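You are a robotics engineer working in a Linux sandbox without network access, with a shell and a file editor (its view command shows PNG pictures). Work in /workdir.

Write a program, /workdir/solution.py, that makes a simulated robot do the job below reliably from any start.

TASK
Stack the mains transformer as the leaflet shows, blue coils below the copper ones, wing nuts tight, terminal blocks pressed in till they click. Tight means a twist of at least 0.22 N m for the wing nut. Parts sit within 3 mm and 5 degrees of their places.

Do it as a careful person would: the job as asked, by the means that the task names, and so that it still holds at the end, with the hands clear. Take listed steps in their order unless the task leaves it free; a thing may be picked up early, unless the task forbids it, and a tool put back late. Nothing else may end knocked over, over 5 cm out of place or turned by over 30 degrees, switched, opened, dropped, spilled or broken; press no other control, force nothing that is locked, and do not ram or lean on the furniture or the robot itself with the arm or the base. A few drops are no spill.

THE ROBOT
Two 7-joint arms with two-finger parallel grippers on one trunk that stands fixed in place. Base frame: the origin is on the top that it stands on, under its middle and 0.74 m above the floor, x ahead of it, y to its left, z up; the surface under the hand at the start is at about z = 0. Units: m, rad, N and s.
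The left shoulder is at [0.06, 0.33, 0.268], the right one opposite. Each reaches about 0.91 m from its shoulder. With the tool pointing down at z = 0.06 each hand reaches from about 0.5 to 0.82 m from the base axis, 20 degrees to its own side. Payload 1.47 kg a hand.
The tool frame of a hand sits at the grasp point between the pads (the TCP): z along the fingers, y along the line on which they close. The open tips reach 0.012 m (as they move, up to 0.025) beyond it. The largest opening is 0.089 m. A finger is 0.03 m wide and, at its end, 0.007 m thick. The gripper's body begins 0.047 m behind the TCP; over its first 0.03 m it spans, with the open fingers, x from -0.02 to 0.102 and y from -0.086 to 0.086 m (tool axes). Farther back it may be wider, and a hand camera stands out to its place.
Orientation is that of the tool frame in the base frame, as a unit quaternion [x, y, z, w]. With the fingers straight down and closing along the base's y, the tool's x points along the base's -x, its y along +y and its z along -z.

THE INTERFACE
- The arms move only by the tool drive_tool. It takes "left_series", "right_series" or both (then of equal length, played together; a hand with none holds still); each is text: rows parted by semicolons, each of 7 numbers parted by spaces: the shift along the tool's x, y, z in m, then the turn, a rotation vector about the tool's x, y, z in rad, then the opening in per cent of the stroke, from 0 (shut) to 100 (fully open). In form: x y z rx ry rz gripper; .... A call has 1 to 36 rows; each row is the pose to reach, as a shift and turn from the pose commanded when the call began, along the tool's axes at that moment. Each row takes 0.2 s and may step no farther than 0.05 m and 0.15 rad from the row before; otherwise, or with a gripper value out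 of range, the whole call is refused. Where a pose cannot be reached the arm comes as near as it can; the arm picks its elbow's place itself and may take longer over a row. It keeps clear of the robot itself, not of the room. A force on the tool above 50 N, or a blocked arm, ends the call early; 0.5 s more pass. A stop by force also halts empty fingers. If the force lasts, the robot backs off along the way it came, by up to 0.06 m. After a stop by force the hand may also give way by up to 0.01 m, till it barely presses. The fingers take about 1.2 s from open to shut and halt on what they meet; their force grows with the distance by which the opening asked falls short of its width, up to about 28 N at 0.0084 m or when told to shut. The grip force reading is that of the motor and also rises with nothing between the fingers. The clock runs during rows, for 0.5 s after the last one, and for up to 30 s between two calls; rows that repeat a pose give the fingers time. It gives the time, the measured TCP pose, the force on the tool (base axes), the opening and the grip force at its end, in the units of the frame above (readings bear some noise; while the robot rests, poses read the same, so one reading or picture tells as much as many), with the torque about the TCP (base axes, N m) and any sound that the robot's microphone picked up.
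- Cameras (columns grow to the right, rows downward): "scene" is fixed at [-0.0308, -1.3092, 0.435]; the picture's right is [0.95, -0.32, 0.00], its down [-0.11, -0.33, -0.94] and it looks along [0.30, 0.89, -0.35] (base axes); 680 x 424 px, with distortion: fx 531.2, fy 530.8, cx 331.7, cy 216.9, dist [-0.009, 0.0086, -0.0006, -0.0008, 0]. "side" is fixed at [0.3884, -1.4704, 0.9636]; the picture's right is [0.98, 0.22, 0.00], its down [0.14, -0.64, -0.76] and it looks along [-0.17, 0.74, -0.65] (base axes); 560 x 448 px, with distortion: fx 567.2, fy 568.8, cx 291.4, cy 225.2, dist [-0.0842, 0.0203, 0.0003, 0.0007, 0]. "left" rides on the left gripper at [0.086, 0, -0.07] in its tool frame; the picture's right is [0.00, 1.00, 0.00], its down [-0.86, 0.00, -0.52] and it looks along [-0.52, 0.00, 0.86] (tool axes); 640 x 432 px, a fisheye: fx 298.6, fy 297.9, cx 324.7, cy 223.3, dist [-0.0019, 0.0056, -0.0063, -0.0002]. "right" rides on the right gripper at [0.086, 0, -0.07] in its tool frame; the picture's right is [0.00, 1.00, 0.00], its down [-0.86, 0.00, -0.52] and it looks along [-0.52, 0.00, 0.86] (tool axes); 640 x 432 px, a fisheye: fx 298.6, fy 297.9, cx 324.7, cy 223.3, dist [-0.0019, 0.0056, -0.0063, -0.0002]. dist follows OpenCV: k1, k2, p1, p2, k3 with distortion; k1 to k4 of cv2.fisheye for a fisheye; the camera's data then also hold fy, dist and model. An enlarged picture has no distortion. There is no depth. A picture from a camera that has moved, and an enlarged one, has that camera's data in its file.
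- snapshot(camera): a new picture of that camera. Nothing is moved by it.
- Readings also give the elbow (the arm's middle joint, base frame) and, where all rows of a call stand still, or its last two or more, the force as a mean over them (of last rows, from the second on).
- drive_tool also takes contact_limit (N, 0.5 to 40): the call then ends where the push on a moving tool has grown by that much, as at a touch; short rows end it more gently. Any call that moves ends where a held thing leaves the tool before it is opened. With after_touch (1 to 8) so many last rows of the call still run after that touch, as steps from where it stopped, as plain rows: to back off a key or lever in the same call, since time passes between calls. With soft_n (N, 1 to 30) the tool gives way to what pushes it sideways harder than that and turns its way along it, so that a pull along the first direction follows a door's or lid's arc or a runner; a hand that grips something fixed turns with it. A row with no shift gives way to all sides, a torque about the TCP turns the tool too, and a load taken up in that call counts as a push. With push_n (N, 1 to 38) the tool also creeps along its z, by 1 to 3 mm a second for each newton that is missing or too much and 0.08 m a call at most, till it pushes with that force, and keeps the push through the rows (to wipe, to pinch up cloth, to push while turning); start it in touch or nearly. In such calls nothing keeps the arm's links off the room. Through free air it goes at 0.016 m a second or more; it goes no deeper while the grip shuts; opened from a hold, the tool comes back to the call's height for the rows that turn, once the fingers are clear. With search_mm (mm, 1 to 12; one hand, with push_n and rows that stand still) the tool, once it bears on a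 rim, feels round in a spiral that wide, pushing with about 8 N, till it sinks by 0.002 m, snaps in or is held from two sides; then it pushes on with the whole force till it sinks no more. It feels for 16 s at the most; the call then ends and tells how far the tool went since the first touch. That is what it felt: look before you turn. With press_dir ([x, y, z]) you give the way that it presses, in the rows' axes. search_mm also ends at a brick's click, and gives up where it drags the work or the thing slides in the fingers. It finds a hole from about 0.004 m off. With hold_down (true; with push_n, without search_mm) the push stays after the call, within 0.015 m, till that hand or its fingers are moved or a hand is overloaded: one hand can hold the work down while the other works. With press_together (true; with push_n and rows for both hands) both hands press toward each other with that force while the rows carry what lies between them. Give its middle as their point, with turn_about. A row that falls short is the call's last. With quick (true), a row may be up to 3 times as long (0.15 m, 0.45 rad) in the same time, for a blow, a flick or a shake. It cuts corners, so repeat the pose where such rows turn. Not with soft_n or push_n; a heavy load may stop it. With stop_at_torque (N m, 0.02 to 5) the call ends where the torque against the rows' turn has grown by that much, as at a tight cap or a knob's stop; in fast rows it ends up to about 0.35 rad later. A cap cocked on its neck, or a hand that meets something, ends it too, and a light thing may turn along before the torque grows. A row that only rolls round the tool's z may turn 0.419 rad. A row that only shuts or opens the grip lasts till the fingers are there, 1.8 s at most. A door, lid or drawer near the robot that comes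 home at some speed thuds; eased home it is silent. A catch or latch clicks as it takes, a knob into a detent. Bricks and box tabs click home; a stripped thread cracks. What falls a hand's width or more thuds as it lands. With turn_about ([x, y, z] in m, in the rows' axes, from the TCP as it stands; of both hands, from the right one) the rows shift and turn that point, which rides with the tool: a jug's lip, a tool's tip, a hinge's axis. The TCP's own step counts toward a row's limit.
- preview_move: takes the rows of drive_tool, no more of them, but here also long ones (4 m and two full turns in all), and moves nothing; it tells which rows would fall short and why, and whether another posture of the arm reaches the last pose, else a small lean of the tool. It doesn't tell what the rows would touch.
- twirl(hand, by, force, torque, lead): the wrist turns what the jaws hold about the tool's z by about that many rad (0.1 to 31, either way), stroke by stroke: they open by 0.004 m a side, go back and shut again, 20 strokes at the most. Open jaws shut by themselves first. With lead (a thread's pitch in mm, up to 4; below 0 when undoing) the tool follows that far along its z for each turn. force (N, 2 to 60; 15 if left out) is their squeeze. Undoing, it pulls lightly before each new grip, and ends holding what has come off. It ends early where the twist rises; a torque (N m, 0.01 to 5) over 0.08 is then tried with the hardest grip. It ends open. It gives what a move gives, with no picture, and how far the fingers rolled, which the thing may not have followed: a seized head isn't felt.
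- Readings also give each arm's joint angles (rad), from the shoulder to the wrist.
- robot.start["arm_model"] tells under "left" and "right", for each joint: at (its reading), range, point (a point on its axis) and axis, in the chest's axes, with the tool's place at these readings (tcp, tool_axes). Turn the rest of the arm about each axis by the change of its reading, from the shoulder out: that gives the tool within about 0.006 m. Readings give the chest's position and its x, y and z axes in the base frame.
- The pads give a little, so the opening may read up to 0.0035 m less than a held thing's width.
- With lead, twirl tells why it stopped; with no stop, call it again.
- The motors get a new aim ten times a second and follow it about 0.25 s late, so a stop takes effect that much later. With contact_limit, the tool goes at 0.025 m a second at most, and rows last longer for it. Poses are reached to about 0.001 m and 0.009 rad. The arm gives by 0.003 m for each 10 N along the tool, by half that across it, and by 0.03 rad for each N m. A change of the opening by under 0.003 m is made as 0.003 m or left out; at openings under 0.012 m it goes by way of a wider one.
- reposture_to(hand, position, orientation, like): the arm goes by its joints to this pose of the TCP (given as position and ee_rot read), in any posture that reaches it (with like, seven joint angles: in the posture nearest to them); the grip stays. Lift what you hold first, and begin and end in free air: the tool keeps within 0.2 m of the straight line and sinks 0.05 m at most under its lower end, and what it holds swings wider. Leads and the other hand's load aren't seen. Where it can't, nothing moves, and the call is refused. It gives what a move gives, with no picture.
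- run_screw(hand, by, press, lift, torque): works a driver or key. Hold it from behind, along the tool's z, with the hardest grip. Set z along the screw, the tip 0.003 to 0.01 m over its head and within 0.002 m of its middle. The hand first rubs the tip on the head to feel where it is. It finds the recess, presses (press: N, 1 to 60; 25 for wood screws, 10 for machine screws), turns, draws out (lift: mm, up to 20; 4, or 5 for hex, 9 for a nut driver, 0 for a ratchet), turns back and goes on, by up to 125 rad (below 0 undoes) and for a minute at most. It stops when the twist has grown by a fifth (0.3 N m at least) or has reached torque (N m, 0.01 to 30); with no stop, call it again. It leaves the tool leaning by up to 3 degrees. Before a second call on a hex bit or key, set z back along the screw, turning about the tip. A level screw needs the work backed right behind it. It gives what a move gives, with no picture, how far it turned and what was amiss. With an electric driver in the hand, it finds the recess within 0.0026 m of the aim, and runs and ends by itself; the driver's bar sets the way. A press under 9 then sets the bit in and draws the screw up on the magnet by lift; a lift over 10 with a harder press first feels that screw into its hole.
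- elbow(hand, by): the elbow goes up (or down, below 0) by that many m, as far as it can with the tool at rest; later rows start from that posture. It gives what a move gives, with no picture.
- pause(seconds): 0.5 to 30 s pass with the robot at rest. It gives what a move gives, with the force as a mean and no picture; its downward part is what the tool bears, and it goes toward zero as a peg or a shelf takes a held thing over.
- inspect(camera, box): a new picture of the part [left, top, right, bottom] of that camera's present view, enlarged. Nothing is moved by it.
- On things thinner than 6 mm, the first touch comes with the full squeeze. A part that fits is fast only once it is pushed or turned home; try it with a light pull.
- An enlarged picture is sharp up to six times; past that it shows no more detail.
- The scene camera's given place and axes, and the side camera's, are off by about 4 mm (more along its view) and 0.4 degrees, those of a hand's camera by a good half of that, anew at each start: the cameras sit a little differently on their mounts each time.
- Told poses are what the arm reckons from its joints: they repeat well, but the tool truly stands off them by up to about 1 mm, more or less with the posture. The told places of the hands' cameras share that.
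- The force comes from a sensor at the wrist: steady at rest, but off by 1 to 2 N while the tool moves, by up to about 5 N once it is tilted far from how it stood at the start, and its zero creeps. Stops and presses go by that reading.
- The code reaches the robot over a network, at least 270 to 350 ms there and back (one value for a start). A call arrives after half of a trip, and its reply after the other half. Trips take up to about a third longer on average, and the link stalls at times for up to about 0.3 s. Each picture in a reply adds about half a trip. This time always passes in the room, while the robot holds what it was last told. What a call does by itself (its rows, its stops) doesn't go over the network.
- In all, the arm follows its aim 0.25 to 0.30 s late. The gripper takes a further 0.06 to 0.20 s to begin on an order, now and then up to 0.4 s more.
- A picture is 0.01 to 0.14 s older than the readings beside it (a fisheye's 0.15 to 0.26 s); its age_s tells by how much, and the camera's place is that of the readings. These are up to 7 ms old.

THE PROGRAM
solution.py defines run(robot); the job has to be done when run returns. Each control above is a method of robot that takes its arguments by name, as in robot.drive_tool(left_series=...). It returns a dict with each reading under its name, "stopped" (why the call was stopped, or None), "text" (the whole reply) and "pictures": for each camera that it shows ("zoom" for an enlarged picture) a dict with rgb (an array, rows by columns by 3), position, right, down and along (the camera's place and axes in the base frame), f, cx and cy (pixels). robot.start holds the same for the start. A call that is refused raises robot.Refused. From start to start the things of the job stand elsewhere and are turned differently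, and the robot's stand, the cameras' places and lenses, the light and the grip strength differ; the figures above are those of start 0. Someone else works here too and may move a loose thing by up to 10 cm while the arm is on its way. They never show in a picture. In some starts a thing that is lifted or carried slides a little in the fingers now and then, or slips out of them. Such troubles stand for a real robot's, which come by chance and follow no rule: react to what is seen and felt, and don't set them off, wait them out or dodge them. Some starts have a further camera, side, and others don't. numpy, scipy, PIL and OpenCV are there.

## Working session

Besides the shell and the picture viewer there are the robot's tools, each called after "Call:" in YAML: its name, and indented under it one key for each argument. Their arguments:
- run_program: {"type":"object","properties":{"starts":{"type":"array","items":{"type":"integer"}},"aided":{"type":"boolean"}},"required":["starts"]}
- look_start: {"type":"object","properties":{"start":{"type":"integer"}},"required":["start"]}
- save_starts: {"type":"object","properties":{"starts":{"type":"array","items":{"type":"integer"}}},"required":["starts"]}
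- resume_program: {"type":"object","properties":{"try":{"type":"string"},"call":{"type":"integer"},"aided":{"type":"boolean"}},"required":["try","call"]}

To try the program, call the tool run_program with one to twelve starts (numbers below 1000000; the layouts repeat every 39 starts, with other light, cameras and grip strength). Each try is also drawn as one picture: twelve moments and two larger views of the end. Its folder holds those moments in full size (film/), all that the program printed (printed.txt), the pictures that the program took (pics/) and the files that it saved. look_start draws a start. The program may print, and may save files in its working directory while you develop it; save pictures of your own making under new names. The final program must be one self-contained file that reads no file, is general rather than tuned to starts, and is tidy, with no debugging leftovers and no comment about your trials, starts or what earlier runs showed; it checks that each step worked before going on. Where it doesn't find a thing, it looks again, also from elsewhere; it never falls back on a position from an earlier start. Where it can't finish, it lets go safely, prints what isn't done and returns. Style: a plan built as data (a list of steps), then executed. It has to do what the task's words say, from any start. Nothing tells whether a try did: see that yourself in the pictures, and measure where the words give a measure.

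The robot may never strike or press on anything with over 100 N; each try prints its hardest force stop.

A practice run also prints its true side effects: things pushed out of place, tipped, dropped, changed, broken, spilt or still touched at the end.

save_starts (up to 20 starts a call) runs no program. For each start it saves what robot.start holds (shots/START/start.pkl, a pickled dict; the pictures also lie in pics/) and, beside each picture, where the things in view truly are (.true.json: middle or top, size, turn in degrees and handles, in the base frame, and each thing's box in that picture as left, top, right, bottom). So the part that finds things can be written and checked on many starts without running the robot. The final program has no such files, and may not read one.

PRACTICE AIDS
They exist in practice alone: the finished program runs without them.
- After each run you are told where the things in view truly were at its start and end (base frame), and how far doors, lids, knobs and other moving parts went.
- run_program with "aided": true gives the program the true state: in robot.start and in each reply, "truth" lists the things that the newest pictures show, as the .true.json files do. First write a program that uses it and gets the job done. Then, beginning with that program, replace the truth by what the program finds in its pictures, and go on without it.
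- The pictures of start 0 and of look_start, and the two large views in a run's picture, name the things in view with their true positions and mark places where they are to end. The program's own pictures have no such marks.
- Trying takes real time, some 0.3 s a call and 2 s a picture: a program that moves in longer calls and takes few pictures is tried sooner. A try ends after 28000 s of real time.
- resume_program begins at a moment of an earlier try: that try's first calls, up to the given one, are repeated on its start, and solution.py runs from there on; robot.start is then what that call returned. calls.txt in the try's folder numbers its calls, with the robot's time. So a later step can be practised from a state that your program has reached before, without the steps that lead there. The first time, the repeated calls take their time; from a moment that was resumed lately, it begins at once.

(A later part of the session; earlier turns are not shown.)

```bash
cd /workdir && ls && wc -l src/*.py && grep -n "LEGS_A_PART\|def run\|def retighten\|def measure_nut\|KNOWN_SUPPORT" src/*.py
```

```text
all.py
build.py
dev
mont.py
pics
runs
shots
solution.py
src
src_034
src_037
src_038
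src_039
src_039b
src_041
src_042
src_043
start0
   146 src/a_geometry.py
   361 src/b_shapes.py
   488 src/c_vision.py
   311 src/d_arm.py
   181 src/e_bench.py
   319 src/f_planner.py
   552 src/g_worker.py
    47 src/h_plan.py
  2405 total
src/g_worker.py:3:FAINT_SUPPORT, KNOWN_SUPPORT, SEEN_SUPPORT, GOOD_SUPPORT = 0.33, 0.45, 0.6, 0.8
src/g_worker.py:10:CLICK_PUSH, LEGS_A_PART = 26, 14
src/g_worker.py:189:                       and guess.score > (KNOWN_SUPPORT if count else 0.1 * rank)]
src/g_worker.py:228:                   for span, least in ((3.6 * MM, SEEN_SUPPORT), (widest, KNOWN_SUPPORT))):
src/g_worker.py:376:    def run_down(self, hand, nut, seat, snug):
src/g_worker.py:427:    def measure_nut(self, hand, nut, seat):
src/g_worker.py:500:        for _ in range(LEGS_A_PART):
src/g_worker.py:534:    def retighten(self):
src/h_plan.py:39:def run(robot):
```

```bash
cd /workdir && cat src/g_worker.py src/h_plan.py
```

```text
# ---------------------------------------------------------------- working with the hands

FAINT_SUPPORT, KNOWN_SUPPORT, SEEN_SUPPORT, GOOD_SUPPORT = 0.33, 0.45, 0.6, 0.8
SIDE_STEP, HOVER = 45 * MM, 12 * MM
NEAR_BY, FROM_AFAR = 0.21, 0.32      # heights of the tool for looking round a point
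ON_STUD = np.array([0.5 * MM, 0.5 * MM, 3 * MM, 0.01, 0.01, 0.1])
PITCH, WINGS_BELOW_TCP, WING_ROOM = 1.25 * MM, 28.2 * MM, 48 * MM
STROKE_END, FAST_ROLL, TIGHT = 1.3, 0.4, 0.36
NUT_DOWN, STROKES_A_NUT = (BAR_TOP + 3 + 10.5) * MM, 36
CLICK_PUSH, LEGS_A_PART = 26, 14
SHALLOW_GRIP = 0.6      # for a grip that costs more, the finger tips feel for the floor
STANDING = np.array([1.5 * MM, 1.5 * MM, 0.7 * MM, 0.003, 0.003, 0.02])
FEELERS = MM * np.array([(0, 0), (1, 0), (-1, 0), (0, 1), (0, -1), (1.2, 1.2), (-1.2, 1.2), (-1.2, -1.2), (1.2, -1.2)])
# Hand, place of the TCP and heading for pictures of the bench; the second round looks from elsewhere.
SURVEYS = [[("left", 0.33, 0.17, 0), ("left", 0.36, 0.4, 0), ("right", 0.33, -0.8, 0), ("right", 0.33, -0.55, 0),
            ("right", 0.36, -0.3, 0), ("right", 0.33, -0.05, 0)],
           [("right", x, y, heading) for x, heading in ((0.22, -QUARTER), (0.42, QUARTER))
            for y in (-0.68, -0.48, -0.15, 0.02)]
           + [("left", x, y, heading) for x, heading in ((0.22, -QUARTER), (0.42, QUARTER)) for y in (0.15, 0.5)]]
TILES = list(itertools.product((0.15, 0.43), (-0.39, -0.13, 0.13, 0.39)))     # to search, with y from the core


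class Worker:
    def __init__(self, robot):
        self.robot, self.bench = robot, Bench()
        self.hands = {name: Hand(robot, name) for name in ("right", "left")}
        self.planner = Planner(self.bench, list(self.hands.values()))
        self.parked = set()

    # ---- getting about

    def travel(self, hand, pose, onward=()):
        for other in self.hands.values():
            if other is not hand:
                self.park(other)
        self.swing(hand, pose, onward)

    def swing(self, hand, pose, onward=()):
        """Goes to the pose, in a posture from which the poses onward can be reached too."""
        self.parked.discard(hand)
        if np.linalg.norm(to_twist(inverse(hand.pose) @ pose) * (1, 1, 1, 0.1, 0.1, 0.1)) < 12 * MM:
            return hand.follow([pose])
        hand.lift_elbow()
        for straighten in (False, True):
            if straighten:
                self.straighten(hand, pose)
            path = self.planner.path(hand, pose, onward)
            if path:
                with contextlib.suppress(OutOfReach):
                    return hand.follow(path)
        raise OutOfReach(f"the {hand.name} arm finds no way there")

    def straighten(self, hand, goal):
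        """Rises, and goes by the joints to a plain posture high up on the way to the goal."""
        first, last = polar(np.array([hand.pose, goal]) @ shift(z=-WRIST), hand.arm.base)
        hops = np.linspace(first, last, 2 + int(abs(last - first)[1] / 1.1))
        plain = np.array([from_polar((np.clip(radius, 0.32, 0.42), bearing, 0.4, 0, 0), hand.arm.base)
                          for radius, bearing in hops[:, :2]])
        plain[-1] = plain[-1] @ turn(Z, np.clip(last[3], -2.4, 2.4))
        for height in (0.24, 0.36):
            with contextlib.suppress(OutOfReach):
                hand.follow([shift(*(plain[0] - hand.aim)[:2, 3] * (height > 0.3) / 2, max(height - hand.aim[2, 3], 0))
                             @ hand.aim])
        for pose in plain:
            if hand.pose[2, 3] < HIGH_UP or not hand.reposture(pose):
                hand.follow(self.planner.retreat(hand, pose))
                if hand.pose[2, 3] > HIGH_UP:
                    hand.reposture(pose)

    def park(self, hand):
        if hand not in self.parked:
            self.swing(hand, from_polar((0.34, math.copysign(1.2, hand.arm.base[1]), 0.36, 0, 0), hand.arm.base))
            self.parked.add(hand)

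    # ---- looking

    def survey(self, stations):
        pictures = []
        for name, x, y, heading in stations:
            if self.bench.area[1] - 0.15 < y < self.bench.area[3] + 0.15:
                with contextlib.suppress(Trouble):
                    self.travel(self.hands[name], tool_pose((x, y, 0.38), heading, 0.26))
                    pictures.append(self.hands[name].snapshot())
        return pictures

    def find_kinds(self, kinds, pictures):
        """Finds the core and the things of the kinds, adding rounds of pictures until none is missing."""
        bench = self.bench
        bench.things = bench.of_kind("robot")
        for count, stations in enumerate(SURVEYS, 1):
            if len(pictures) < count:
                pictures.append(self.survey(stations))
            views = sum(pictures[:count], [])
            if (bench.of_kind("core") or bench.find_core(views)) and bench.find_kit(kinds, views):
                break
        if not bench.of_kind("core"):
            raise GiveUp("the core is not to be seen")

    def find_everything(self):
        """Finds the large things, fits the cameras' mounts on them, and then finds all things anew."""
        pictures = []
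        self.find_kinds(LANDMARKS, pictures)
        for hand in self.hands.values():
            self.calibrate(hand)
        self.find_kinds(KIT, pictures)

    def look_round(self, hand, point, height, size):
        """Enlarged pictures of a point from several sides, with the tool about so high above the bench."""
        radius, bearing = polar(shift(*point), hand.arm.base)[:2]
        middle = from_polar((np.clip(radius, 0.22, 0.62 - 0.4 * height), bearing, height, 0, 0), hand.arm.base)[:3, 3]
        poses = np.array([tool_pose(middle + lift * UP, bearing - twist, lean) @ shift(0.3 * (height - NEAR_BY))
                          for twist, lean, lift in ((-2.0, 0, 0), (-0.7, 0.45, 0), (0.6, 0, 0.1), (1.9, -0.15, 0))])
        pictures, hand.asked = [], STROKE
        for pose in poses[self.planner.are_free(hand, poses)]:
            with contextlib.suppress(Trouble):
                self.travel(hand, pose)
                pictures.append(hand.zoom(point, size))
        return pictures

    def look_about(self, point, height, size):
        """Such pictures by the hand that is at ease there, and by the other one if that gets too few."""
        pictures = []
        for hand in self.planner.hands_for(shift(*point)):
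            if len(pictures) < 3:
                self.calibrate(hand)
                more = self.look_round(hand, point, height, size)
                pictures = more + pictures * (len(more) < 3)
        return pictures

    def calibrate(self, hand):
        """Fits the camera's mount to views of one thing from several sides."""
        def remoteness(thing):
            return abs(polar(thing.pose, hand.arm.base)[0] - 0.42)

        things = [thing for thing in self.bench.besides(*self.bench.fitted)
                  if thing.kind in ("core", *LANDMARKS) and remoteness(thing) < 0.17]
        for thing in sorted(things, key=lambda thing: remoteness(thing) - 2 * thing.shape.radius)[:2]:
            if hand.calibrated:
                break
            others = self.bench.besides(thing)
            pictures = self.look_round(hand, thing.pose[:3, 3] + 0.03 * UP, NEAR_BY, 2.2 * thing.shape.radius + 0.02)
            if len(pictures) > 2:
                pose = fit_mount(thing, pictures, others)
                hand.calibrated = min(support(thing.shape, pose, [each], others) for each in pictures) > SEEN_SUPPORT
                thing.pose, hand.mount_error = (pose, hand.mount_error) if hand.calibrated else (thing.pose, np.eye(4))

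    def measure(self, thing, pictures, play, spans, least=SEEN_SUPPORT):
        """Fits the thing anew, and tells whether the pictures bear it out."""
        shape, others, step = thing.shape, self.bench.besides(thing), max(1.2 * MM, spans[X] / 25)
        starts = [thing.pose, sweep(shape, thing.pose, pictures, others, spans, step)]
        poses = [refine(shape, start, pictures, others, play, reach=1.25 * step) for start in starts]
        scores = [support(shape, pose, pictures, others) for pose in poses]
        best = int(scores[1] > scores[0] + 0.02)
        thing.score = scores[best]
        if thing.score > least:
            thing.pose = poses[best]
        return thing.score > least

    def look_at(self, hand, thing):
        """Measures a thing that lies free from close by, and tells whether it is there."""
        picture = hand.zoom(thing.pose[:3, 3], 2 * thing.shape.radius + 0.03)
        shape, expected = thing.shape, thing.pose
        shows_heading = len(shape.alike) < 24 or abs(expected[2, Z]) < 0.9
        for span, angle in ((7 * MM, 0.12), (16 * MM, 0.5)):
            fits = []
            for thing.pose in similar_poses(shape, expected):
                self.measure(thing, [picture], ON_TOP, (span, span, 0, 0, 0, angle * shows_heading))
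                fits.append((thing.score - 0.1 * bool(fits), thing.pose))
            thing.score, thing.pose = max(fits, key=lambda fit: fit[0])
            if thing.score > GOOD_SUPPORT:
                break
        return thing.score > (FAINT_SUPPORT if thing.sure else SEEN_SUPPORT)

    def look_wide(self, place):
        return self.look_about(np.array([*place[:2, 3], 0.03]), FROM_AFAR, 0.4)

    def clues(self, kind, near):
        """Rounds of guesses worth a closer look: round the pose near, and then all over the bench."""
        core = self.bench.of_kind("core")[0]
        tiles = [shift(x, self.bench.room.pose[1, 3] + y) for x, y in TILES]
        for count, place in enumerate([near, *sorted(tiles, key=lambda tile: gap_between(tile, near))]):
            pictures = self.look_wide(place)
            if len(pictures) > 1:
                if not count and gap_between(near, core.pose) < 0.12:
                    with contextlib.suppress(Moved):
                        self.measure_holder(core, pictures)
                guesses = self.bench.guesses(kind, place, pictures)
                yield [guess.pose for rank, guess in enumerate(guesses[:4]) if self.bench.covers(guess.pose)
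                       and guess.score > (KNOWN_SUPPORT if count else 0.1 * rank)]

    def seek(self, kind, near):
        """Finds one more thing of the kind, and makes sure of it from close by."""
        best = Thing(kind, near)
        for guesses in self.clues(kind, near):
            for guess in guesses:
                height, size = max(NEAR_BY, guess[2, 3] + 0.12), 2 * best.shape.radius + 0.07
                pictures = self.look_about(guess[:3, 3], height, size)
                if len(pictures) > 1:
                    best = max(best, self.bench.locate(kind, guess, pictures), key=lambda each: each.score)
                if best.score > 0.85 * best.shape.crisp:
                    break
            if best.score > 0.7 * best.shape.crisp:
                best.sure = True
                self.bench.things.append(best)
                return best
        raise GiveUp(f"a {kind} is nowhere to be seen")

    def find_again(self, thing):
        self.bench.things.remove(thing)
        return self.seek(thing.kind, thing.pose)

    def measure_load(self, hand):
        """Fits the load in the fingers, and tells whether it is seen there."""
        thing, gripped = hand.load, hand.pose @ hand.gripped
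        picture = hand.zoom(gripped[:3, 3], 2 * thing.shape.radius + 0.02)
        pose, score, slid = fit_load(thing.shape, gripped, picture, self.bench.besides(thing))
        if score > SEEN_SUPPORT:
            thing.pose, hand.in_hand = pose, inverse(hand.pose) @ pose
            hand.gripped = hand.in_hand if slid else hand.gripped
        return score > SEEN_SUPPORT

    def measure_holder(self, holder, pictures, widest=15 * MM):
        """Fits what a part goes onto. It stands level, but each arm sees it a little differently."""
        fitted, before = self.bench.fitted, holder.pose
        level = fitted[holder].pose[2, 3] if holder in fitted else 0.0
        holder.pose = shift(*before[:2, 3], level) @ turn(Z, math.atan2(before[1, 0], before[0, 0]))
        if not any(self.measure(holder, pictures, STANDING, (span, span, 0, 0, 0, 6 * span), least)
                   for span, least in ((3.6 * MM, SEEN_SUPPORT), (widest, KNOWN_SUPPORT))):
            raise Moved(f"the {holder.kind} is not seen where it was")
        for thing, seat in fitted.items():
            if seat.holder is holder:
                thing.pose = holder.pose @ inverse(before) @ thing.pose

    # ---- taking and putting

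    def take(self, leg):
        thing, hand, width, planned, way = leg.thing, leg.hand, leg.grip.width, leg.start, way_up(leg.start)
        hand.asked = width + 2 * FINGER_ROOM
        self.travel(hand, raised(planned, LOOK_HEIGHT, way), [raised(planned, LOOK_HEIGHT / 2, way), planned])
        if not self.look_at(hand, thing):
            raise Lost(f"the {thing.kind} is not where it was")
        grasp = leg.start
        if gap_between(grasp, planned) > 7 * MM or angle_between(grasp, planned) > 0.12:
            raise Replan(f"the {thing.kind} lies a little differently")
        thing.sure = False
        hand.follow([raised(grasp, 45 * MM, way)])
        short = hand.lower(raised(grasp, 4 * MM, way), 3, 3 * MM, way) + 4 * MM
        if short < 6 * MM:
            sunk_tips = moved_balls(raised(grasp, -3 * MM, way), tip_balls(width))
            on_floor = clearance(sunk_tips, self.bench.obstacles(hand, thing)) < -1.5 * MM
            feel = 4 * MM * (leg.grip.cost > SHALLOW_GRIP and on_floor)
            short = hand.lower(raised(grasp, -feel, way), 2, 1 * MM - feel / 8, way) - feel
        if short > 2.5 * MM:
            hand.follow([raised(grasp, LOOK_HEIGHT, way)])
            raise Blocked(f"the fingers met something beside the {thing.kind}")
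        hand.empty = max(width - 7 * MM, EMPTY) if not leg.grip.rough else EMPTY
        hand.set_fingers(max(hand.empty - 5 * MM, 0))
        if hand.opening < hand.empty or abs(hand.opening - width + 1 * MM) > 2.5 * MM and not leg.grip.rough:
            hand.set_fingers(width + 2 * FINGER_ROOM)
            hand.follow([raised(grasp, LOOK_HEIGHT, way)])
            raise Trouble(f"the fingers did not close on the {thing.kind}")
        hand.load, leg.taken_at, hand.in_hand = thing, thing.pose, inverse(hand.pose) @ thing.pose
        hand.in_hand = make_pose(inverse(leg.grip.tool)[:3, :3], hand.in_hand[:3, 3])
        hand.in_hand[1, 3] = inverse(leg.grip.tool)[1, 3]
        hand.gripped = hand.in_hand

    def viewpoint(self, leg, side):
        """A tool pose above the seat, to one side and drawn back, from which the camera sees the holder."""
        seat, hand, poses = leg.seat, leg.hand, []
        height = max(seat.rise + LOOK_HEIGHT / 2, STUD_TOP * MM + 0.03 - seat.place[2, 3])
        above = raised(leg.end, max(height * (seat.holder.kind != "board"), 0.045))
        ahead, across = unit(np.cross(above[:3, Y], -UP)), above[:3, Y]
        for tool in (above @ turn(Y, -share * lean_of(above)) for share in (0, 0.35, 0.7, 1)):
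< truncated lines 274-295 >
...  raise OutOfReach(f"the {leg.hand.name} arm finds no way to the {leg.seat.holder.kind}")
            self.measure_holder(leg.seat.holder, leg.views)

    def align(self, leg):
        """Brings the load just above its seat, and measures both once more."""
        hand, seat, holder = leg.hand, leg.seat, leg.seat.holder
        for _ in range(3):
            tool = seat.place @ inverse(hand.in_hand)
            height = seat.rise + HOVER * (1 if holder else 3)
            self.travel(hand, raised(tool, height), [raised(tool, seat.rise / 2), tool])
            expected = inverse(seat.place) @ hand.load.pose
            if not self.measure_load(hand) and holder:
                raise Trouble(f"the {hand.load.kind} is not seen in the fingers")
            if holder:
                picture, others = self.seat_picture(leg), self.bench.besides(holder)
                if len(picture.visible_edges(holder.shape, holder.pose, others)) > 40 and (
                        support(holder.shape, holder.pose, [picture], others) < 0.2):
                    raise Moved(f"the {holder.kind} has moved")
                self.measure_holder(holder, [*leg.views, picture])
            change = to_twist(inverse(expected) @ inverse(seat.place) @ hand.load.pose)
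            if np.linalg.norm(change * (1, 1, 1, 0.03, 0.03, 0.03)) < 1.2 * MM:
                return

    def enter(self, hand, seat):
        """Starts the load over or into its holder, feeling round where it bears on the rim."""
        started = max(seat.rise - 6 * MM, hand.load.shape.dip)
        for x, y in FEELERS:
            tool = shift(x, y) @ seat.place @ inverse(hand.in_hand)
            if x or y:
                hand.follow([raised(tool, seat.rise + 2 * MM)])
            if hand.sink(raised(tool, started), 6, 1 * MM) < 1.7 * MM:
                return tool
        hand.rise(LOOK_HEIGHT / 2)
        raise Trouble(f"the {hand.load.kind} does not fit onto the {seat.holder.kind}")

    def put(self, leg):
        """Lowers the load into its seat. Where the finger tips touch first, it is let go from there."""
        hand, seat, thing = leg.hand, leg.seat, leg.thing
        self.align(leg)
        tool = self.enter(hand, seat) if seat.rise > 6 * MM else seat.place @ inverse(hand.in_hand)
        if seat.rise > 12 * MM or not seat.holder:
            hand.sink(raised(tool, 5 * MM), 7, 4 * MM)
        short = hand.sink(raised(tool, -1.5 * MM), 3, 1 * MM) - 1.5 * MM
        tips = moved_balls(tool, tip_balls(hand.opening))
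        overhang = max(floor_of(thing.shape, seat.place) - (tips[:, 2] - tips[:, 3]).min(), 0)
        if seat.holder and short > 3 * MM + overhang * (not thing.shape.spins):
            raise Trouble(f"the {thing.kind} stops short of its seat")
        self.let_go(leg)
        if not (leg.last and thing.shape.spins):
            if not self.look_at(hand, thing) or leg.last and not seat.holds(thing):
                raise Lost(f"the {thing.kind} is not seen where it was put")

    @staticmethod
    def let_go(leg):
        hand = leg.hand
        hand.load, leg.thing.pose = None, leg.seat.settled(leg.thing.shape)
        width = max(leg.grip.width, hand.opening)
        hand.set_fingers(width + 2 * LET_GO_ROOM)
        hand.rise(leg.seat.rise + LOOK_HEIGHT / 2)
        hand.set_fingers(width + 4 * FINGER_ROOM)

    @staticmethod
    def free(hand):
        """Opens the fingers that have lost their load, and lifts them clear of what they may have closed on."""
        if hand.load:
            hand.load = None
            hand.set_fingers(max(hand.opening + 2 * LET_GO_ROOM, hand.empty + 2 * FINGER_ROOM))
            with contextlib.suppress(Blocked, OutOfReach):
                hand.rise(np.clip(STUD_TOP * MM + 0.03 - hand.pose[2, 3], 2 * MM, LOOK_HEIGHT))

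    def tighten(self, nut, seat, snug=False):
        """Runs a nut down with the hand that is at ease there; if that is hindered, the hands take turns."""
        for hand in self.planner.hands_for(seat.place) * 2:
            try:
                self.calibrate(hand)
                return self.run_down(hand, nut, seat, snug)
            except (Blocked, OutOfReach) as trouble:
                print(f"{trouble}; trying again")
                hand.set_fingers(WING_ROOM)
        raise GiveUp("no hand can turn the nut")

    def run_down(self, hand, nut, seat, snug):
        """Turns a nut by its wings, half a turn at a time, until it is down and bears the twist."""
        bearing = polar(seat.place, hand.arm.base)[1]
        hand.asked = WING_ROOM
        self.travel(hand, raised(self.over_wings(nut, nut.pose[:3, 3], bearing), LOOK_HEIGHT / 2))
        self.measure_nut(hand, nut, seat)
        axis, tight = nut.pose[:3, 3], False
        for stroke in range(STROKES_A_NUT):
            starting = nut.pose[2, 3] > seat.place[2, 3] - 1.2 * PITCH
            grasp = self.over_wings(nut, axis, bearing)
            hand.follow([shift(*grasp[:3, 3] - hand.aim[:3, 3]) @ hand.aim])
            hand.roll(axis, wrapped(heading_of(hand.aim) - bearing) - wrapped(heading_of(grasp) - bearing), FAST_ROLL)
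            hand.set_fingers(0)
            angle, sunk = wrapped(heading_of(grasp) - bearing) + STROKE_END, 0.0
            if starting:
                snug = hand.roll(axis, angle, FAST_ROLL, push_n=4 + min(stroke // 3, 5), stop_at_torque=0.15)
            elif not snug:
                sunk = PITCH * angle / (2 * math.pi)
                snug = hand.roll(axis, angle, FAST_ROLL, sunk, stop_at_torque=0.12)
            if snug and nut.pose[2, 3] > NUT_DOWN + 2.5 * MM:
                hand.roll(axis, wrapped(heading_of(hand.aim) - bearing) - STROKE_END, FAST_ROLL / 2)
            elif snug:
                tight = self.twist(hand, axis)
            nut.pose = shift(*axis[:2], nut.pose[2, 3] - sunk * (not snug)) @ turn(Z, heading_of(hand.pose))
            force = hand.force
            hand.set_fingers(WING_ROOM)
            axis = axis + 0.1 * MM * (force - hand.force)
            if starting or snug or stroke % 3 == 0:
                self.measure_nut(hand, nut, seat)
            if tight:
                break
            snug = False
        hand.rise(LOOK_HEIGHT / 2)
        if not tight:
            raise GiveUp("the nut does not come tight")

    @staticmethod
    def twist(hand, axis):
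        """Turns on in small steps, and tells whether the twist has come up to TIGHT."""
        for _ in range(12):
            hand.roll(axis, 0.08, 0.04)
            if hand.torque[Z] > TIGHT:
                return True
        return False

    @staticmethod
    def over_wings(nut, axis, bearing):
        """The tool pose for pinching the wings' faces that leaves the wrist most room to turn on."""
        ahead = (math.atan2(nut.pose[1, 0], nut.pose[0, 0]) - bearing + STROKE_END - 0.5) % math.pi + 0.5
        return tool_pose((*axis[:2], nut.pose[2, 3] + WINGS_BELOW_TCP), bearing - STROKE_END + ahead)

    def measure_nut(self, hand, nut, seat):
        """Fits the nut on its stud; as its wings may lie in any direction, that is searched if need be."""
        picture = hand.zoom(nut.pose[:3, 3], 0.06)
        if not any(self.measure(nut, [picture], ON_STUD, spans) for spans in (
                (0, 0, 3.6 * MM, 0, 0, 0.3), (2.4 * MM, 2.4 * MM, 6 * MM, 0, 0, QUARTER))) or (
                gap_between(nut.pose, seat.place) > 4 * MM):
            hand.rise(LOOK_HEIGHT / 2)
            raise Lost("the nut is not on its stud")

    def plug(self, leg):
        """Feels the terminal's pegs into their holes and presses until it clicks."""
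        hand, seat, thing = leg.hand, leg.seat, leg.thing
        self.align(leg)
        hand.heard = ""
        hand.lower(seat.place @ inverse(hand.in_hand), 2, 0.5 * MM)
        hand.drive([hand.aim] * 3, push_n=CLICK_PUSH, search_mm=4)
        if not hand.clicked:
            if not self.measure_load(hand) or np.linalg.norm((thing.pose - seat.place)[:3, 3]) > 3.5 * MM:
                raise Trouble("the terminal's pegs did not find their holes")
        self.let_go(leg)
        if not hand.clicked:
            above = tool_pose(seat.place[:3, 3], heading_of(hand.pose)) @ shift(z=-tip_reach(0) - 9 * MM)
            hand.asked = 0
            hand.follow([raised(above, 25 * MM), raised(above, 10 * MM)])
            hand.lower(above, 3, 1 * MM)
            hand.drive([hand.aim] * 8, push_n=CLICK_PUSH + 6)
            hand.rise(LOOK_HEIGHT / 2)
        if not hand.clicked:
            raise Trouble("the terminal did not click")

    # ---- a step from start to end

    def deliver(self, leg, finish):
        """Brings the load into the leg's seat, or else sets it down for a new grip; tells whether it is fitted."""
        hand = leg.hand
        for attempt in range(5):
            try:
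                if attempt:
                    self.view_holder(leg)
                else:
                    hand.rise(40 * MM)
                (finish if leg.last else Worker.put)(self, leg)
                return leg.last
            except Trouble as trouble:
                if isinstance(trouble, (Lost, GiveUp)) or not hand.load:
                    raise
                print(f"{trouble}; trying again")
                depth = (leg.seat.place - hand.load.pose)[2, 3] + leg.seat.rise
                if gap_between(hand.load.pose, leg.seat.place) < 0.02:
                    with contextlib.suppress(Blocked, OutOfReach):
                        hand.rise(max(depth + LOOK_HEIGHT / 2, 2 * MM))
                if attempt or isinstance(trouble, (Blocked, OutOfReach)):
                    self.planner.failed += [(hand, leg.end)] * 2
                    leg = self.planner.way_out(leg)
        raise GiveUp(f"the {hand.load.kind} cannot be set down")

    def put_right(self, views):
        """Looks at the parts that merely stand on the stack, and puts back one that has been nudged."""
        for thing, seat in list(self.bench.fitted.items()):
            if not seat.rise:
                seen = self.measure(thing, views, STANDING, (7 * MM, 7 * MM, 0, 0, 0, 0.15))
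                if not (seen and seat.holds(thing)):
                    del self.bench.fitted[thing]
                    if not seen:
                        self.find_again(thing)
                    self.fit(thing.kind, seat, Worker.put)
                    raise Replan(f"the {thing.kind} had to be put right")

    def fit(self, kind, seat, finish):
        """Brings a part of the kind to the seat, with stops on the way where needed."""
        bench = self.bench
        loose = bench.loose(kind) or [self.seek(kind, seat.place)]
        thing = min(loose, key=lambda each: gap_between(each.pose, seat.place))
        for _ in range(LEGS_A_PART):
            try:
                if finish is Worker.plug or not seat.holds(thing):
                    leg = self.planner.first_leg(thing, seat)
                    target = leg.end
                    self.calibrate(leg.hand)
                    self.view_holder(leg)
                    if leg.last and kind == "bar":
                        self.put_right(leg.views)
                    target = leg.start
                    self.take(leg)
                    if not self.deliver(leg, finish):
                        continue
                if thing.shape.spins:
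                    self.tighten(thing, seat)
                break
            except Lost as trouble:
                print(f"{trouble}; looking for it")
                for hand in self.hands.values():
                    self.free(hand)
                thing = self.find_again(thing)
            except Trouble as trouble:
                if isinstance(trouble, GiveUp) or leg.hand.load:
                    raise
                print(f"{trouble}; trying again")
                hands = [leg.hand] if isinstance(trouble, OutOfReach) else self.hands.values()
                self.planner.failed += [(hand, target) for hand in hands] * trouble.weight
                if isinstance(trouble, Moved):
                    with contextlib.suppress(Moved):
                        self.measure_holder(leg.seat.holder, self.look_wide(leg.seat.holder.pose), 0.11)
        else:
            raise GiveUp(f"the {kind} did not get to its place")
        bench.fitted[thing] = seat

    def retighten(self):
        """Tries the nuts again, since tightening one may ease the other."""
        for nut, seat in self.bench.fitted.items():
            if nut.kind == "nut":
                self.tighten(nut, seat, snug=True)

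    def withdraw(self):
        """Sets down what is still held, and takes the hands out of the way."""
        for hand in self.hands.values():
            with contextlib.suppress(Trouble, self.robot.Refused):
                if hand.load:
                    hand.lower(raised(hand.aim, -hand.load.pose[2, 3]), 3, 4 * MM)
                    hand.load = None
                    hand.set_fingers(hand.opening + 2 * FINGER_ROOM)
                    hand.rise(LOOK_HEIGHT)
            with contextlib.suppress(Trouble, self.robot.Refused):
                self.park(hand)


# ---------------------------------------------------------------- the leaflet's steps

@dataclass
class Fit:
    """Bring a part to its seat."""
    kind: str
    x: float            # the part's middle along its holder (mm)
    z: float            # and its height (mm)
    rise: float         # how far it is lowered over its leg or stud (mm)
    finish: callable = Worker.put
    holder: str = "core"
    leans: tuple = LEANS

    def __call__(self, worker):
        holder = worker.bench.of_kind(self.holder)[0]
        worker.fit(self.kind, Seat(shift(self.x * MM, 0, self.z * MM), holder, self.rise * MM, self.leans), self.finish)


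def pair(kind, x, bottom, height, over):
    return [(kind, Fit(kind, side * x, bottom + height / 2, over - bottom)) for side in (1, -1)]


PLAN = [
    ("finding the parts", Worker.find_everything),
    *pair("spacer", LEG, PLATE_TOP, 6, LEG_TOP),
    *pair("blue coil", LEG, PLATE_TOP + 6, 28, LEG_TOP),
    *pair("spacer", LEG, PLATE_TOP + 34, 6, LEG_TOP),
    *pair("copper coil", LEG, PLATE_TOP + 40, 28, LEG_TOP),
    ("yoke", Fit("yoke", 0, LEG_TOP + 12, 0)),
    *pair("sleeve", STUD, COLLAR_TOP, 94, STUD_TOP),
    ("bar", Fit("bar", 0, BAR_TOP - 4, STUD_TOP - BAR_TOP + 8)),
    *pair("washer", STUD, BAR_TOP, 3, STUD_TOP),
    *(("nut", Fit("nut", side * STUD, STUD_TOP + 6.3, 4.2, leans=(LEANS[0], math.radians(76)))) for side in (1, -1)),
    ("tightening the nuts", Worker.retighten),
    *(("terminal", Fit("terminal", side * SOCKET, 4 + 8, 7, Worker.plug, "bar", (0, 0))) for side in (1, -1)),
]


def run(robot):
    worker, done = Worker(robot), 0
    try:
        for _, step in PLAN:
            step(worker)
            done += 1
    except (Trouble, robot.Refused) as trouble:
        print(f"Stopped: {trouble}. Not done: {', '.join(name for name, _ in PLAN[done:])}.")
    worker.withdraw()
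```

```bash
cd /workdir && cat dev/stats.py | head -40; cat dev/hooks.py | head -120; grep -h "measure nut\|measure_nut" runs/043*/*/log.txt runs/043*/*/*/log.txt 2>/dev/null | head -20; ls runs | tail -5
```

```text
# stats.py KIND RUNGLOB: outcome of each leg, by lean
import sys,glob,re,collections
kind=sys.argv[1];R=collections.defaultdict(collections.Counter)
for f in sorted(sum((glob.glob(f'/workdir/runs/{g}_*/log.txt') for g in sys.argv[2:]),[])):
    legs=re.split(r'\n(?=\[[^\]]*\] LEG )',open(f).read())[1:]
    for L in legs:
        m=re.match(r'\S+ \S+ \S+ LEG (.*?) \(.* t([\d.]+)\) \w+ w(\d+) .* l(-?\d+)\) -> .* l(-?\d+)\) (\w+)',L)
        if m[1]!=kind: continue
        L=re.split(r' > (?:tighten|screw)',L)[0]
        t=re.findall(r'TROUBLE in (\w+) : the (.*)',L)
        out='ok' if not t else t[0][0]+':'+t[0][1].replace(kind,'').strip()[:16]
        if not t and m[6]=='last' and ' > put' in L: out='way_out'
        elif not t and m[6]=='last' and len(re.findall(r'measure#\d+ (?:core|bar) ',L))>4+(kind=='terminal'): out='retry'
        R[(m[6],'t%.0f'%float(m[2]),'w'+m[3],int(m[4]),int(m[5]))][out]+=1
for k in sorted(R): print(*k,dict(R[k]))
# ---- dev hooks
import time as _time, pickle as _pickle, traceback as _tb, os as _os
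_LOG=open('log.txt','w'); _T0=_time.time(); _ST={'calls':0,'clock':0,'n':0,'truth':None}
np.set_printoptions(suppress=True,precision=2,linewidth=200)
_os.makedirs('v',exist_ok=True)
def log(*a):
    _LOG.write('[%d %.0f %.0fs] '%(_ST['calls'],_ST['clock'],_time.time()-_T0)+' '.join(str(x) for x in a)+'\n');_LOG.flush()
def _d(T):
    return '(%.1f %.1f %.1f y%.1f t%.1f)'%(*(T[:3,3]*1e3),math.degrees(math.atan2(T[1,0],T[0,0])),math.degrees(math.acos(min(1,np.abs(T[2,:3]).max()))))
def _tool(T):
    return '(%.1f %.1f %.1f h%.0f l%.0f)'%(*(T[:3,3]*1e3),math.degrees(math.atan2(T[0,1],-T[1,1])),math.degrees(lean_of(T)))
class _Robot:
    def __init__(s,r): s._r=r; s.start=r.start; s.Refused=r.Refused
    def __getattr__(s,n):
        f=getattr(s._r,n)
        def g(**k):
            _ST['calls']+=1
            try: r=f(**k)
            except s._r.Refused as e:
                log('REFUSED',n,e);raise
            _ST['clock']=r.get('clock',_ST['clock'])
            if 'truth' in r and r['truth']: _ST['truth']=r['truth']
            if n=='preview_move':
                if 'fall short' in r['text']: log('  preview:',r['text'][:40]+' ... '+r['text'][-170:].replace('\n',' '))
            elif n not in('inspect','snapshot'):
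                h=k.get('hand') or ('left' if 'left_series' in k else 'right')
                T=make_pose(Rotation.from_quat(r[h+'_ee_rot']).as_matrix(),r[h+'_position'])
                opt={a:b for a,b in k.items() if 'series' not in a and a not in('like','orientation','position')}
                rows=k[h+'_series'].count(';')+1 if h+'_series' in k else ''
                ex={a:b for a,b in r.items() if a not in s.start and 'joints allow' not in a and a!='truth' and 'mean force' not in a and not a.startswith('stopped')}
                log('   .',n[:5],h[0],rows,opt or '',_tool(T),'op %.1f'%(r[h+'_opening']*1e3),'g%.0f'%r[h+'_gripper_force'],'F',r[h+'_ft_force'],'Tz',r[h+'_wrist_torque'][2],'Q'+','.join('%.1f'%q for q in r[h+'_joint angles'])+' e%.0f'%(r[h+'_elbow'][2]*100),(r['stopped'] or '').replace('the force on the tool changed by as much as was asked; the commanded pose now lies on the row','contact').replace(' hand)',')')[:110],ex or '')
            return r
        return g
def _wrap(cls,name,before=None,after=None):
    f=getattr(cls,name,None)
    if f is None: return
    def g(*a,**k):
        c=before(*a,**k) if before else None
        try: r=f(*a,**k)
        except Trouble as e:
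            if not hasattr(e,'seen'): e.seen=1; log('TROUBLE in',name,':',e)
            raise
        if after: after(r,c,*a,**k)
        return r
    setattr(cls,name,g)
def _draw(pic,thing,pose,others):
    im=(255*(pic.image/255)**.8).astype(np.uint8).copy()
    e=pic.visible_edges(thing.shape,pose,others)
    for u in pic.project(to_world(pose,e[:,:3])): cv2.circle(im,(int(u[0]*16),int(u[1]*16)),20,(255,0,255),-1,cv2.LINE_AA,4)
    return im
def _keep(pic):
    ok,jpg=cv2.imencode('.jpg',pic.data['rgb'],[1,95])
    return dict({k:v for k,v in pic.data.items() if k!='rgb'},jpg=jpg,tool=pic.tool,opening=pic.opening,mount=pic.hand.mount_error,in_hand=pic.hand.in_hand)
def _measured(r,c,w,thing,pictures,*a,**k):
    _ST['n']+=1;n=_ST['n'];others=w.bench.besides(thing)
    D=thing.pose[:3,3]-c[:3,3]
    log('  measure#%d'%n,thing.kind,r,'s%.2f'%thing.score,_d(thing.pose),'moved',D*1e3,'%.1fdeg'%math.degrees(angle_between(c,thing.pose)))
    _pickle.dump(dict(kind=thing.kind,before=c,after=thing.pose,args=a,kw=k,pics=[_keep(p) for p in pictures],others=[(t.kind,t.pose) for t in others],load=[i for i,t in enumerate(others) if t is pictures[0].hand.load]),open('v/%03d.pkl'%n,'wb'))
_wrap(Worker,'measure',lambda w,t,*a,**k:t.pose,_measured)
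_fit_load=fit_load
def fit_load(shape,gripped,picture,others):
    pose,score,slid=r=_fit_load(shape,gripped,picture,others);_ST['n']+=1;n=_ST['n'];kind=picture.hand.load.kind;t=picture.tool
    log('  LOAD#%d'%n,kind,'SLID' if slid else 'held','s%.2f'%score,(pose-gripped)[:3,3]@t[:3,:3]*1e3,np.degrees(to_twist(inverse(t)@pose@inverse(gripped)@t)[3:]))
    _pickle.dump(dict(kind=kind,before=gripped,after=pose,pics=[_keep(picture)],others=[(t.kind,t.pose) for t in others]),open('v/%03d.pkl'%n,'wb'))
    return r
_wrap(Planner,'first_leg',lambda *a:_time.time(),lambda r,c,p,t,s:log('LEG',t.kind,_d(t.pose),r.hand.name,'w%.0f'%(r.grip.width*1e3),_tool(t.pose@r.grip.tool),'->',_tool(r.seat.place@r.grip.tool),'last' if r.last else 'stop','%.1fs'%(_time.time()-c)))
_wrap(Worker,'calibrate',lambda w,h:h.calibrated,lambda r,c,w,h:c or log('CALIBRATED',h.name,h.calibrated,to_twist(h.mount_error)*1e3))
_wrap(Bench,'find',None,lambda r,c,b,kind,*a,**k:log('FIND',kind,['%s %.2f'%(_d(t.pose),t.score) for t in r]))
for _n in('take','put','travel','swing','align','fit','straighten','seek','plug','screw','deliver','measure_holder','withdraw','tighten','run_down','measure_nut'):
    _wrap(Worker,_n,lambda *a,_n=_n,**k:log(' >',_n) if _n in('put','straighten','seek','plug','screw','withdraw','tighten') else None)
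def _near_truth(thing):
    ts=[t for t in (_ST['truth'] or []) if isinstance(t,dict) and 'centre' in t]
    t=min(ts,key=lambda t:np.linalg.norm(np.array(t['centre'])-thing.pose[:3,3]),default=None)
    return t and (t['name'],t['centre'])
def _located(r,c,b,kind,guess,pictures):
    _ST['n']+=1;n=_ST['n']
    log('LOCATE#%d'%n,kind,'guess',_d(guess),'->',_d(r.pose),'slant %.0f s%.2f'%(math.degrees(slant_of(r.shape,r.pose)),r.score),len(pictures),'views %.0fs'%(_time.time()-c),_near_truth(r))
    _pickle.dump(dict(kind=kind,before=guess,after=r.pose,pics=[_keep(p) for p in pictures],others=[(t.kind,t.pose) for t in b.things]),open('v/%03d.pkl'%n,'wb'))
_wrap(Bench,'locate',lambda *a:_time.time(),_located)
def _searching(b,kind,near,pictures):
    _ST['n']+=1;n=_ST['n'];log('SEARCH#%d'%n,kind,near[:3,3]*1e3,len(pictures),'views')
    _pickle.dump(dict(kind=kind,before=near,after=near,pics=[_keep(p) for p in pictures],others=[(t.kind,t.pose) for t in b.things]),open('v/%03d.pkl'%n,'wb'))
_wrap(Bench,'guesses',_searching,lambda r,*a:log('  GUESSES',['%.0f %.0f %.0f s%.2f'%(*t.pose[:3,3]*1e3,t.score) for t in r[:4]]))
_wrap(Planner,'retreat',None,lambda r,*a:log('RETREAT',len(r)))
_W={}
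_wrap(Worker,'__init__',None,lambda r,c,w,*a:_W.update(w=w))
def _save_state(*a,**k):
    w=_W['w'];b=w.bench
    _pickle.dump(dict(things=[(t.kind,t.pose,(b.fitted[t].pose,b.fitted[t].holder.kind) if t in b.fitted else False,{k:v for k,v in vars(t).items() if k not in('kind','pose')}) for t in b.things],area=b.area,room=b.room.pose,mount={n:(h.mount_error,h.calibrated) for n,h in w.hands.items()},parked=[h.name for h in w.parked],start={k:v for k,v in w.robot.start.items() if k in('arm_model','chest axes','chest position')},hands={n:(h.aim,h.asked) for n,h in w.hands.items()}),open('v/state%04d.pkl'%_ST['calls'],'wb'))
_wrap(Planner,'first_leg',_save_state)
def _restore(w,blob):
    import base64
    st=_pickle.loads(base64.b64decode(blob));b=w.bench;b.things=[]
    for k,p,f,x in st['things']:
        t=Thing(k,p);vars(t).update(x);b.things.append(t)
        if f:b.fitted[t]=f
    for t,f in b.fitted.items(): b.fitted[t]=Seat(shift(z=t.level),b.things[1]) if f is True else Seat(f[0],b.of_kind(f[1])[0])
    b.area=st['area'];b.room.pose=st['room']
    for n,(m,c) in st['mount'].items(): w.hands[n].mount_error,w.hands[n].calibrated=m,c
    w.parked={w.hands[n] for n in st['parked']}
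    for n,(a,o) in st.get('hands',{}).items(): w.hands[n].aim,w.hands[n].asked=a,o
_run=run
_RESUME=None
def run(robot):
    robot=_Robot(robot)
    if _RESUME:
        import base64
        blob,step,call=_RESUME; st=_pickle.loads(base64.b64decode(blob)); _ST['calls']=call
        print('resumed with',sorted(k for k in robot.start if 'left' not in k and 'right' not in k),list(robot.start['pictures']))
        robot.start=dict(robot.start); 
        for k,v in st.get('start',{}).items(): robot.start.setdefault(k,v)
        robot.start['pictures']=dict(robot.start.get('pictures') or {})
        for n in('left','right'):
            if n not in robot.start['pictures']: robot.start['pictures'][n]=robot.snapshot(camera=n)['pictures'][n]
        PLAN[:]=[('restore',lambda w:_restore(w,blob))]+PLAN[1+step+(step>16):]
    try: _run(robot)
    except Exception:
        log(_tb.format_exc());print(_tb.format_exc()[-300:])
    _save_state();log('END')
043_start78
043_start80
043_start84
043_start89
043_start92
```

```bash
cd /workdir && grep -h "measure#[0-9]* nut" runs/04[0-3]_*/log.txt | awk '{s=$7; sub("s","",s); z=$10; if (z>105) {b=int(s*20)/20; c[b" "(z>130?"high":"low")" "$6]++}} END{for(k in c) print k, c[k]}' | sort -n | head -50; grep -n "STUD_TOP\b.*=" src/b_shapes.py; grep -n "class Seat" -A42 src/f_planner.py
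```

```text
0.2 high False 1
0.3 high False 3
0.35 high False 2
0.4 high False 1
0.5 high False 1
0.55 high False 1
0.6 high True 3
0.65 high True 4
0.7 high True 6
0.75 high True 18
0.8 high True 55
0.85 high True 69
0.9 high True 97
0.95 high True 150
1 high True 139
1.05 high True 95
1.1 high True 28
1.15 high True 4
159:PLATE_TOP, LEG_TOP, COLLAR_TOP, STUD_TOP, BAR_TOP = 34.0, 103.0, 33.0, 150.0, 135.0
20:class Seat:
21-    """Where a part is to go. It is lowered the last rise over or into the holder."""
22-    pose: np.ndarray        # in the frame of the holder, or of the base if there is none
23-    holder: Thing = None
24-    rise: float = 0.0
25-    leans: tuple = LEANS
26-
27-    @property
28-    def place(self):
29-        return self.holder.pose @ self.pose if self.holder else self.pose
30-
31-    def settled(self, shape):
32-        """How a part lies once it is let go here; one that can roll will."""
33-        if self.holder:
34-            return self.place
35-        return max(similar_poses(shape, levelled(shape, self.place, 0)), key=lambda each: round(abs(each[2, X]), 2))
36-
37-    def holds(self, thing):
38-        """Whether the thing sits in the seat, or is so nearly on a leg or stud that it cannot be elsewhere."""
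39-        miss = (thing.pose - self.place)[:3, 3]
40-        if thing.shape.spins:
41-            return np.hypot(*miss[:2]) < 4 * MM and -11 * MM < miss[Z] < 3 * MM and thing.pose[2, Z] > 0.99
42-        askew = min(angle_between(thing.pose, self.place @ same) for same in thing.shape.alike)
43-        sideways, turned = (4 * MM, 0.15) if self.rise else (2 * MM, 0.05)
44-        return np.linalg.norm(miss / (sideways, sideways, 3 * MM)) < 1 and askew < turned
45-
46-
47-@dataclass(eq=False)
48-class Leg:
49-    """One carry of a part, from where it lies to a seat."""
50-    thing: Thing
51-    hand: Hand
52-    grip: Grip
53-    seat: Seat
54-    last: bool
55-    views: list = ()        # pictures of the seat's holder
56-    taken_at: np.ndarray = None
57-
58-    @property
59-    def start(self):
60-        return self.thing.pose @ self.grip.tool
61-
62-    @property
```

```bash
cd /workdir && for f in runs/04[0-3]_*/log.txt; do grep -H -A2 "measure#[0-9]* nut False" $f | grep "measure#\|TROUBLE" | awk '$10>105 || /TROUBLE/' | cut -c1-170; done | grep -v "not where\|was put" | head -40
```

```text
runs/040_start10/log.txt-[408 1211 856s] TROUBLE in take : the nut lies a little differently
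runs/040_start14/log.txt-[483 1443 897s] TROUBLE in take : the nut lies a little differently
runs/040_start16/log.txt-[271 809 573s] TROUBLE in take : the nut lies a little differently
runs/040_start17/log.txt-[214 649 550s] TROUBLE in take : the nut lies a little differently
runs/040_start17/log.txt-[226 675 560s] TROUBLE in take : the nut lies a little differently
runs/040_start17/log.txt-[257 756 591s] TROUBLE in take : the nut lies a little differently
runs/040_start17/log.txt-[277 799 606s] TROUBLE in take : the nut lies a little differently
runs/040_start17/log.txt-[307 871 632s] TROUBLE in take : the nut lies a little differently
runs/040_start17/log.txt-[338 943 663s] TROUBLE in take : the nut lies a little differently
runs/040_start17/log.txt-[350 966 674s] TROUBLE in take : the nut lies a little differently
runs/040_start17/log.txt-[361 988 684s] TROUBLE in take : the nut lies a little differently
runs/040_start9/log.txt-[121 359 367s] TROUBLE in take : the nut lies a little differently
runs/040_start9/log.txt-[245 730 583s] TROUBLE in take : the nut lies a little differently
runs/040_start9/log.txt-[546 1670 1068s] TROUBLE in take : the nut lies a little differently
runs/041_start13/log.txt-[591 1300 975s] TROUBLE in take : the nut lies a little differently
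runs/041_start15/log.txt-[476 1039 826s] TROUBLE in take : the nut lies a little differently
runs/041_start15/log.txt:[767 1693 1494s]   measure#132 nut False s0.33 (351.1 2.8 152.9 y123.5 t0.0) moved [0. 0. 0.] 0.0deg
runs/041_start15/log.txt-[767 1693 1494s]   measure#133 nut True s0.97 (348.5 3.2 150.2 y122.8 t0.1) moved [-2.58  0.37 -2.67] 0.7deg
runs/041_start18/log.txt-[475 1040 791s] TROUBLE in take : the nut lies a little differently
runs/042_start41/log.txt:[619 1375 1187s]   measure#125 nut False s0.44 (335.2 -105.6 156.6 y-120.9 t0.1) moved [0. 0. 0.] 0.0deg
runs/042_start41/log.txt-[619 1375 1187s]   measure#126 nut True s0.87 (334.3 -105.1 156.2 y-124.5 t0.4) moved [-0.89  0.56 -0.35] 3.6deg
runs/042_start43/log.txt:[994 2029 1570s]   measure#172 nut False s0.35 (314.9 4.5 149.5 y-85.2 t0.2) moved [0. 0. 0.] 0.0deg
runs/042_start43/log.txt-[994 2029 1570s]   measure#173 nut True s0.86 (313.6 4.0 150.5 y-84.2 t0.4) moved [-1.21 -0.48  0.96] 1.0deg
runs/042_start50/log.txt-[804 1888 1671s] TROUBLE in fit : the nut did not get to its place
runs/042_start51/log.txt-[573 1204 964s] TROUBLE in take : the nut lies a little differently
runs/042_start55/log.txt:[553 1211 951s]   measure#94 nut False s0.51 (318.4 128.6 158.6 y-14.1 t0.0) moved [0. 0. 0.] 0.0deg
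runs/042_start55/log.txt-[553 1211 951s]   measure#95 nut True s1.06 (319.1 127.4 156.9 y-14.3 t0.5) moved [ 0.68 -1.23 -1.65] 0.5deg
runs/042_start55/log.txt:[656 1428 1176s]   measure#109 nut False s0.34 (314.1 -33.7 156.5 y-91.3 t0.1) moved [0. 0. 0.] 0.0deg
runs/042_start55/log.txt-[656 1428 1177s]   measure#110 nut True s0.91 (316.1 -32.5 158.9 y-91.8 t0.4) moved [1.94 1.21 2.4 ] 0.7deg
runs/042_start55/log.txt:[662 1438 1188s]   measure#111 nut False s0.23 (316.1 -32.5 158.9 y-25.5 t0.0) moved [0. 0. 0.] 0.0deg
runs/042_start55/log.txt-[662 1438 1189s]   measure#112 nut True s0.95 (314.2 -33.9 153.4 y-25.6 t0.3) moved [-1.87 -1.44 -5.54] 0.3deg
runs/043_start40/log.txt-[782 1734 1548s] TROUBLE in take : the nut lies a little differently
runs/043_start40/log.txt-[785 1744 1558s] TROUBLE in take : the right arm fell short
runs/043_start52/log.txt-[534 1170 1008s] TROUBLE in take : the nut lies a little differently
runs/043_start54/log.txt-[443 934 853s] TROUBLE in take : the nut lies a little differently
runs/043_start54/log.txt:[671 1615 1421s]   measure#124 nut False s0.34 (348.0 2.6 159.2 y-123.4 t0.0) moved [0. 0. 0.] 0.0deg
runs/043_start54/log.txt-[671 1615 1421s]   measure#125 nut True s0.90 (346.4 3.2 156.9 y-123.0 t0.4) moved [-1.54  0.53 -2.29] 0.6deg
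runs/043_start57/log.txt-[514 1112 963s] TROUBLE in take : the nut lies a little differently
runs/043_start57/log.txt:[567 1231 1039s]   measure#103 nut False s0.38 (329.4 -47.8 158.2 y-129.1 t0.0) moved [0. 0. 0.] 0.0deg
runs/043_start57/log.txt-[567 1231 1040s]   measure#104 nut True s0.83 (327.8 -48.0 156.6 y-128.5 t0.3) moved [-1.62 -0.18 -1.63] 0.7deg
```

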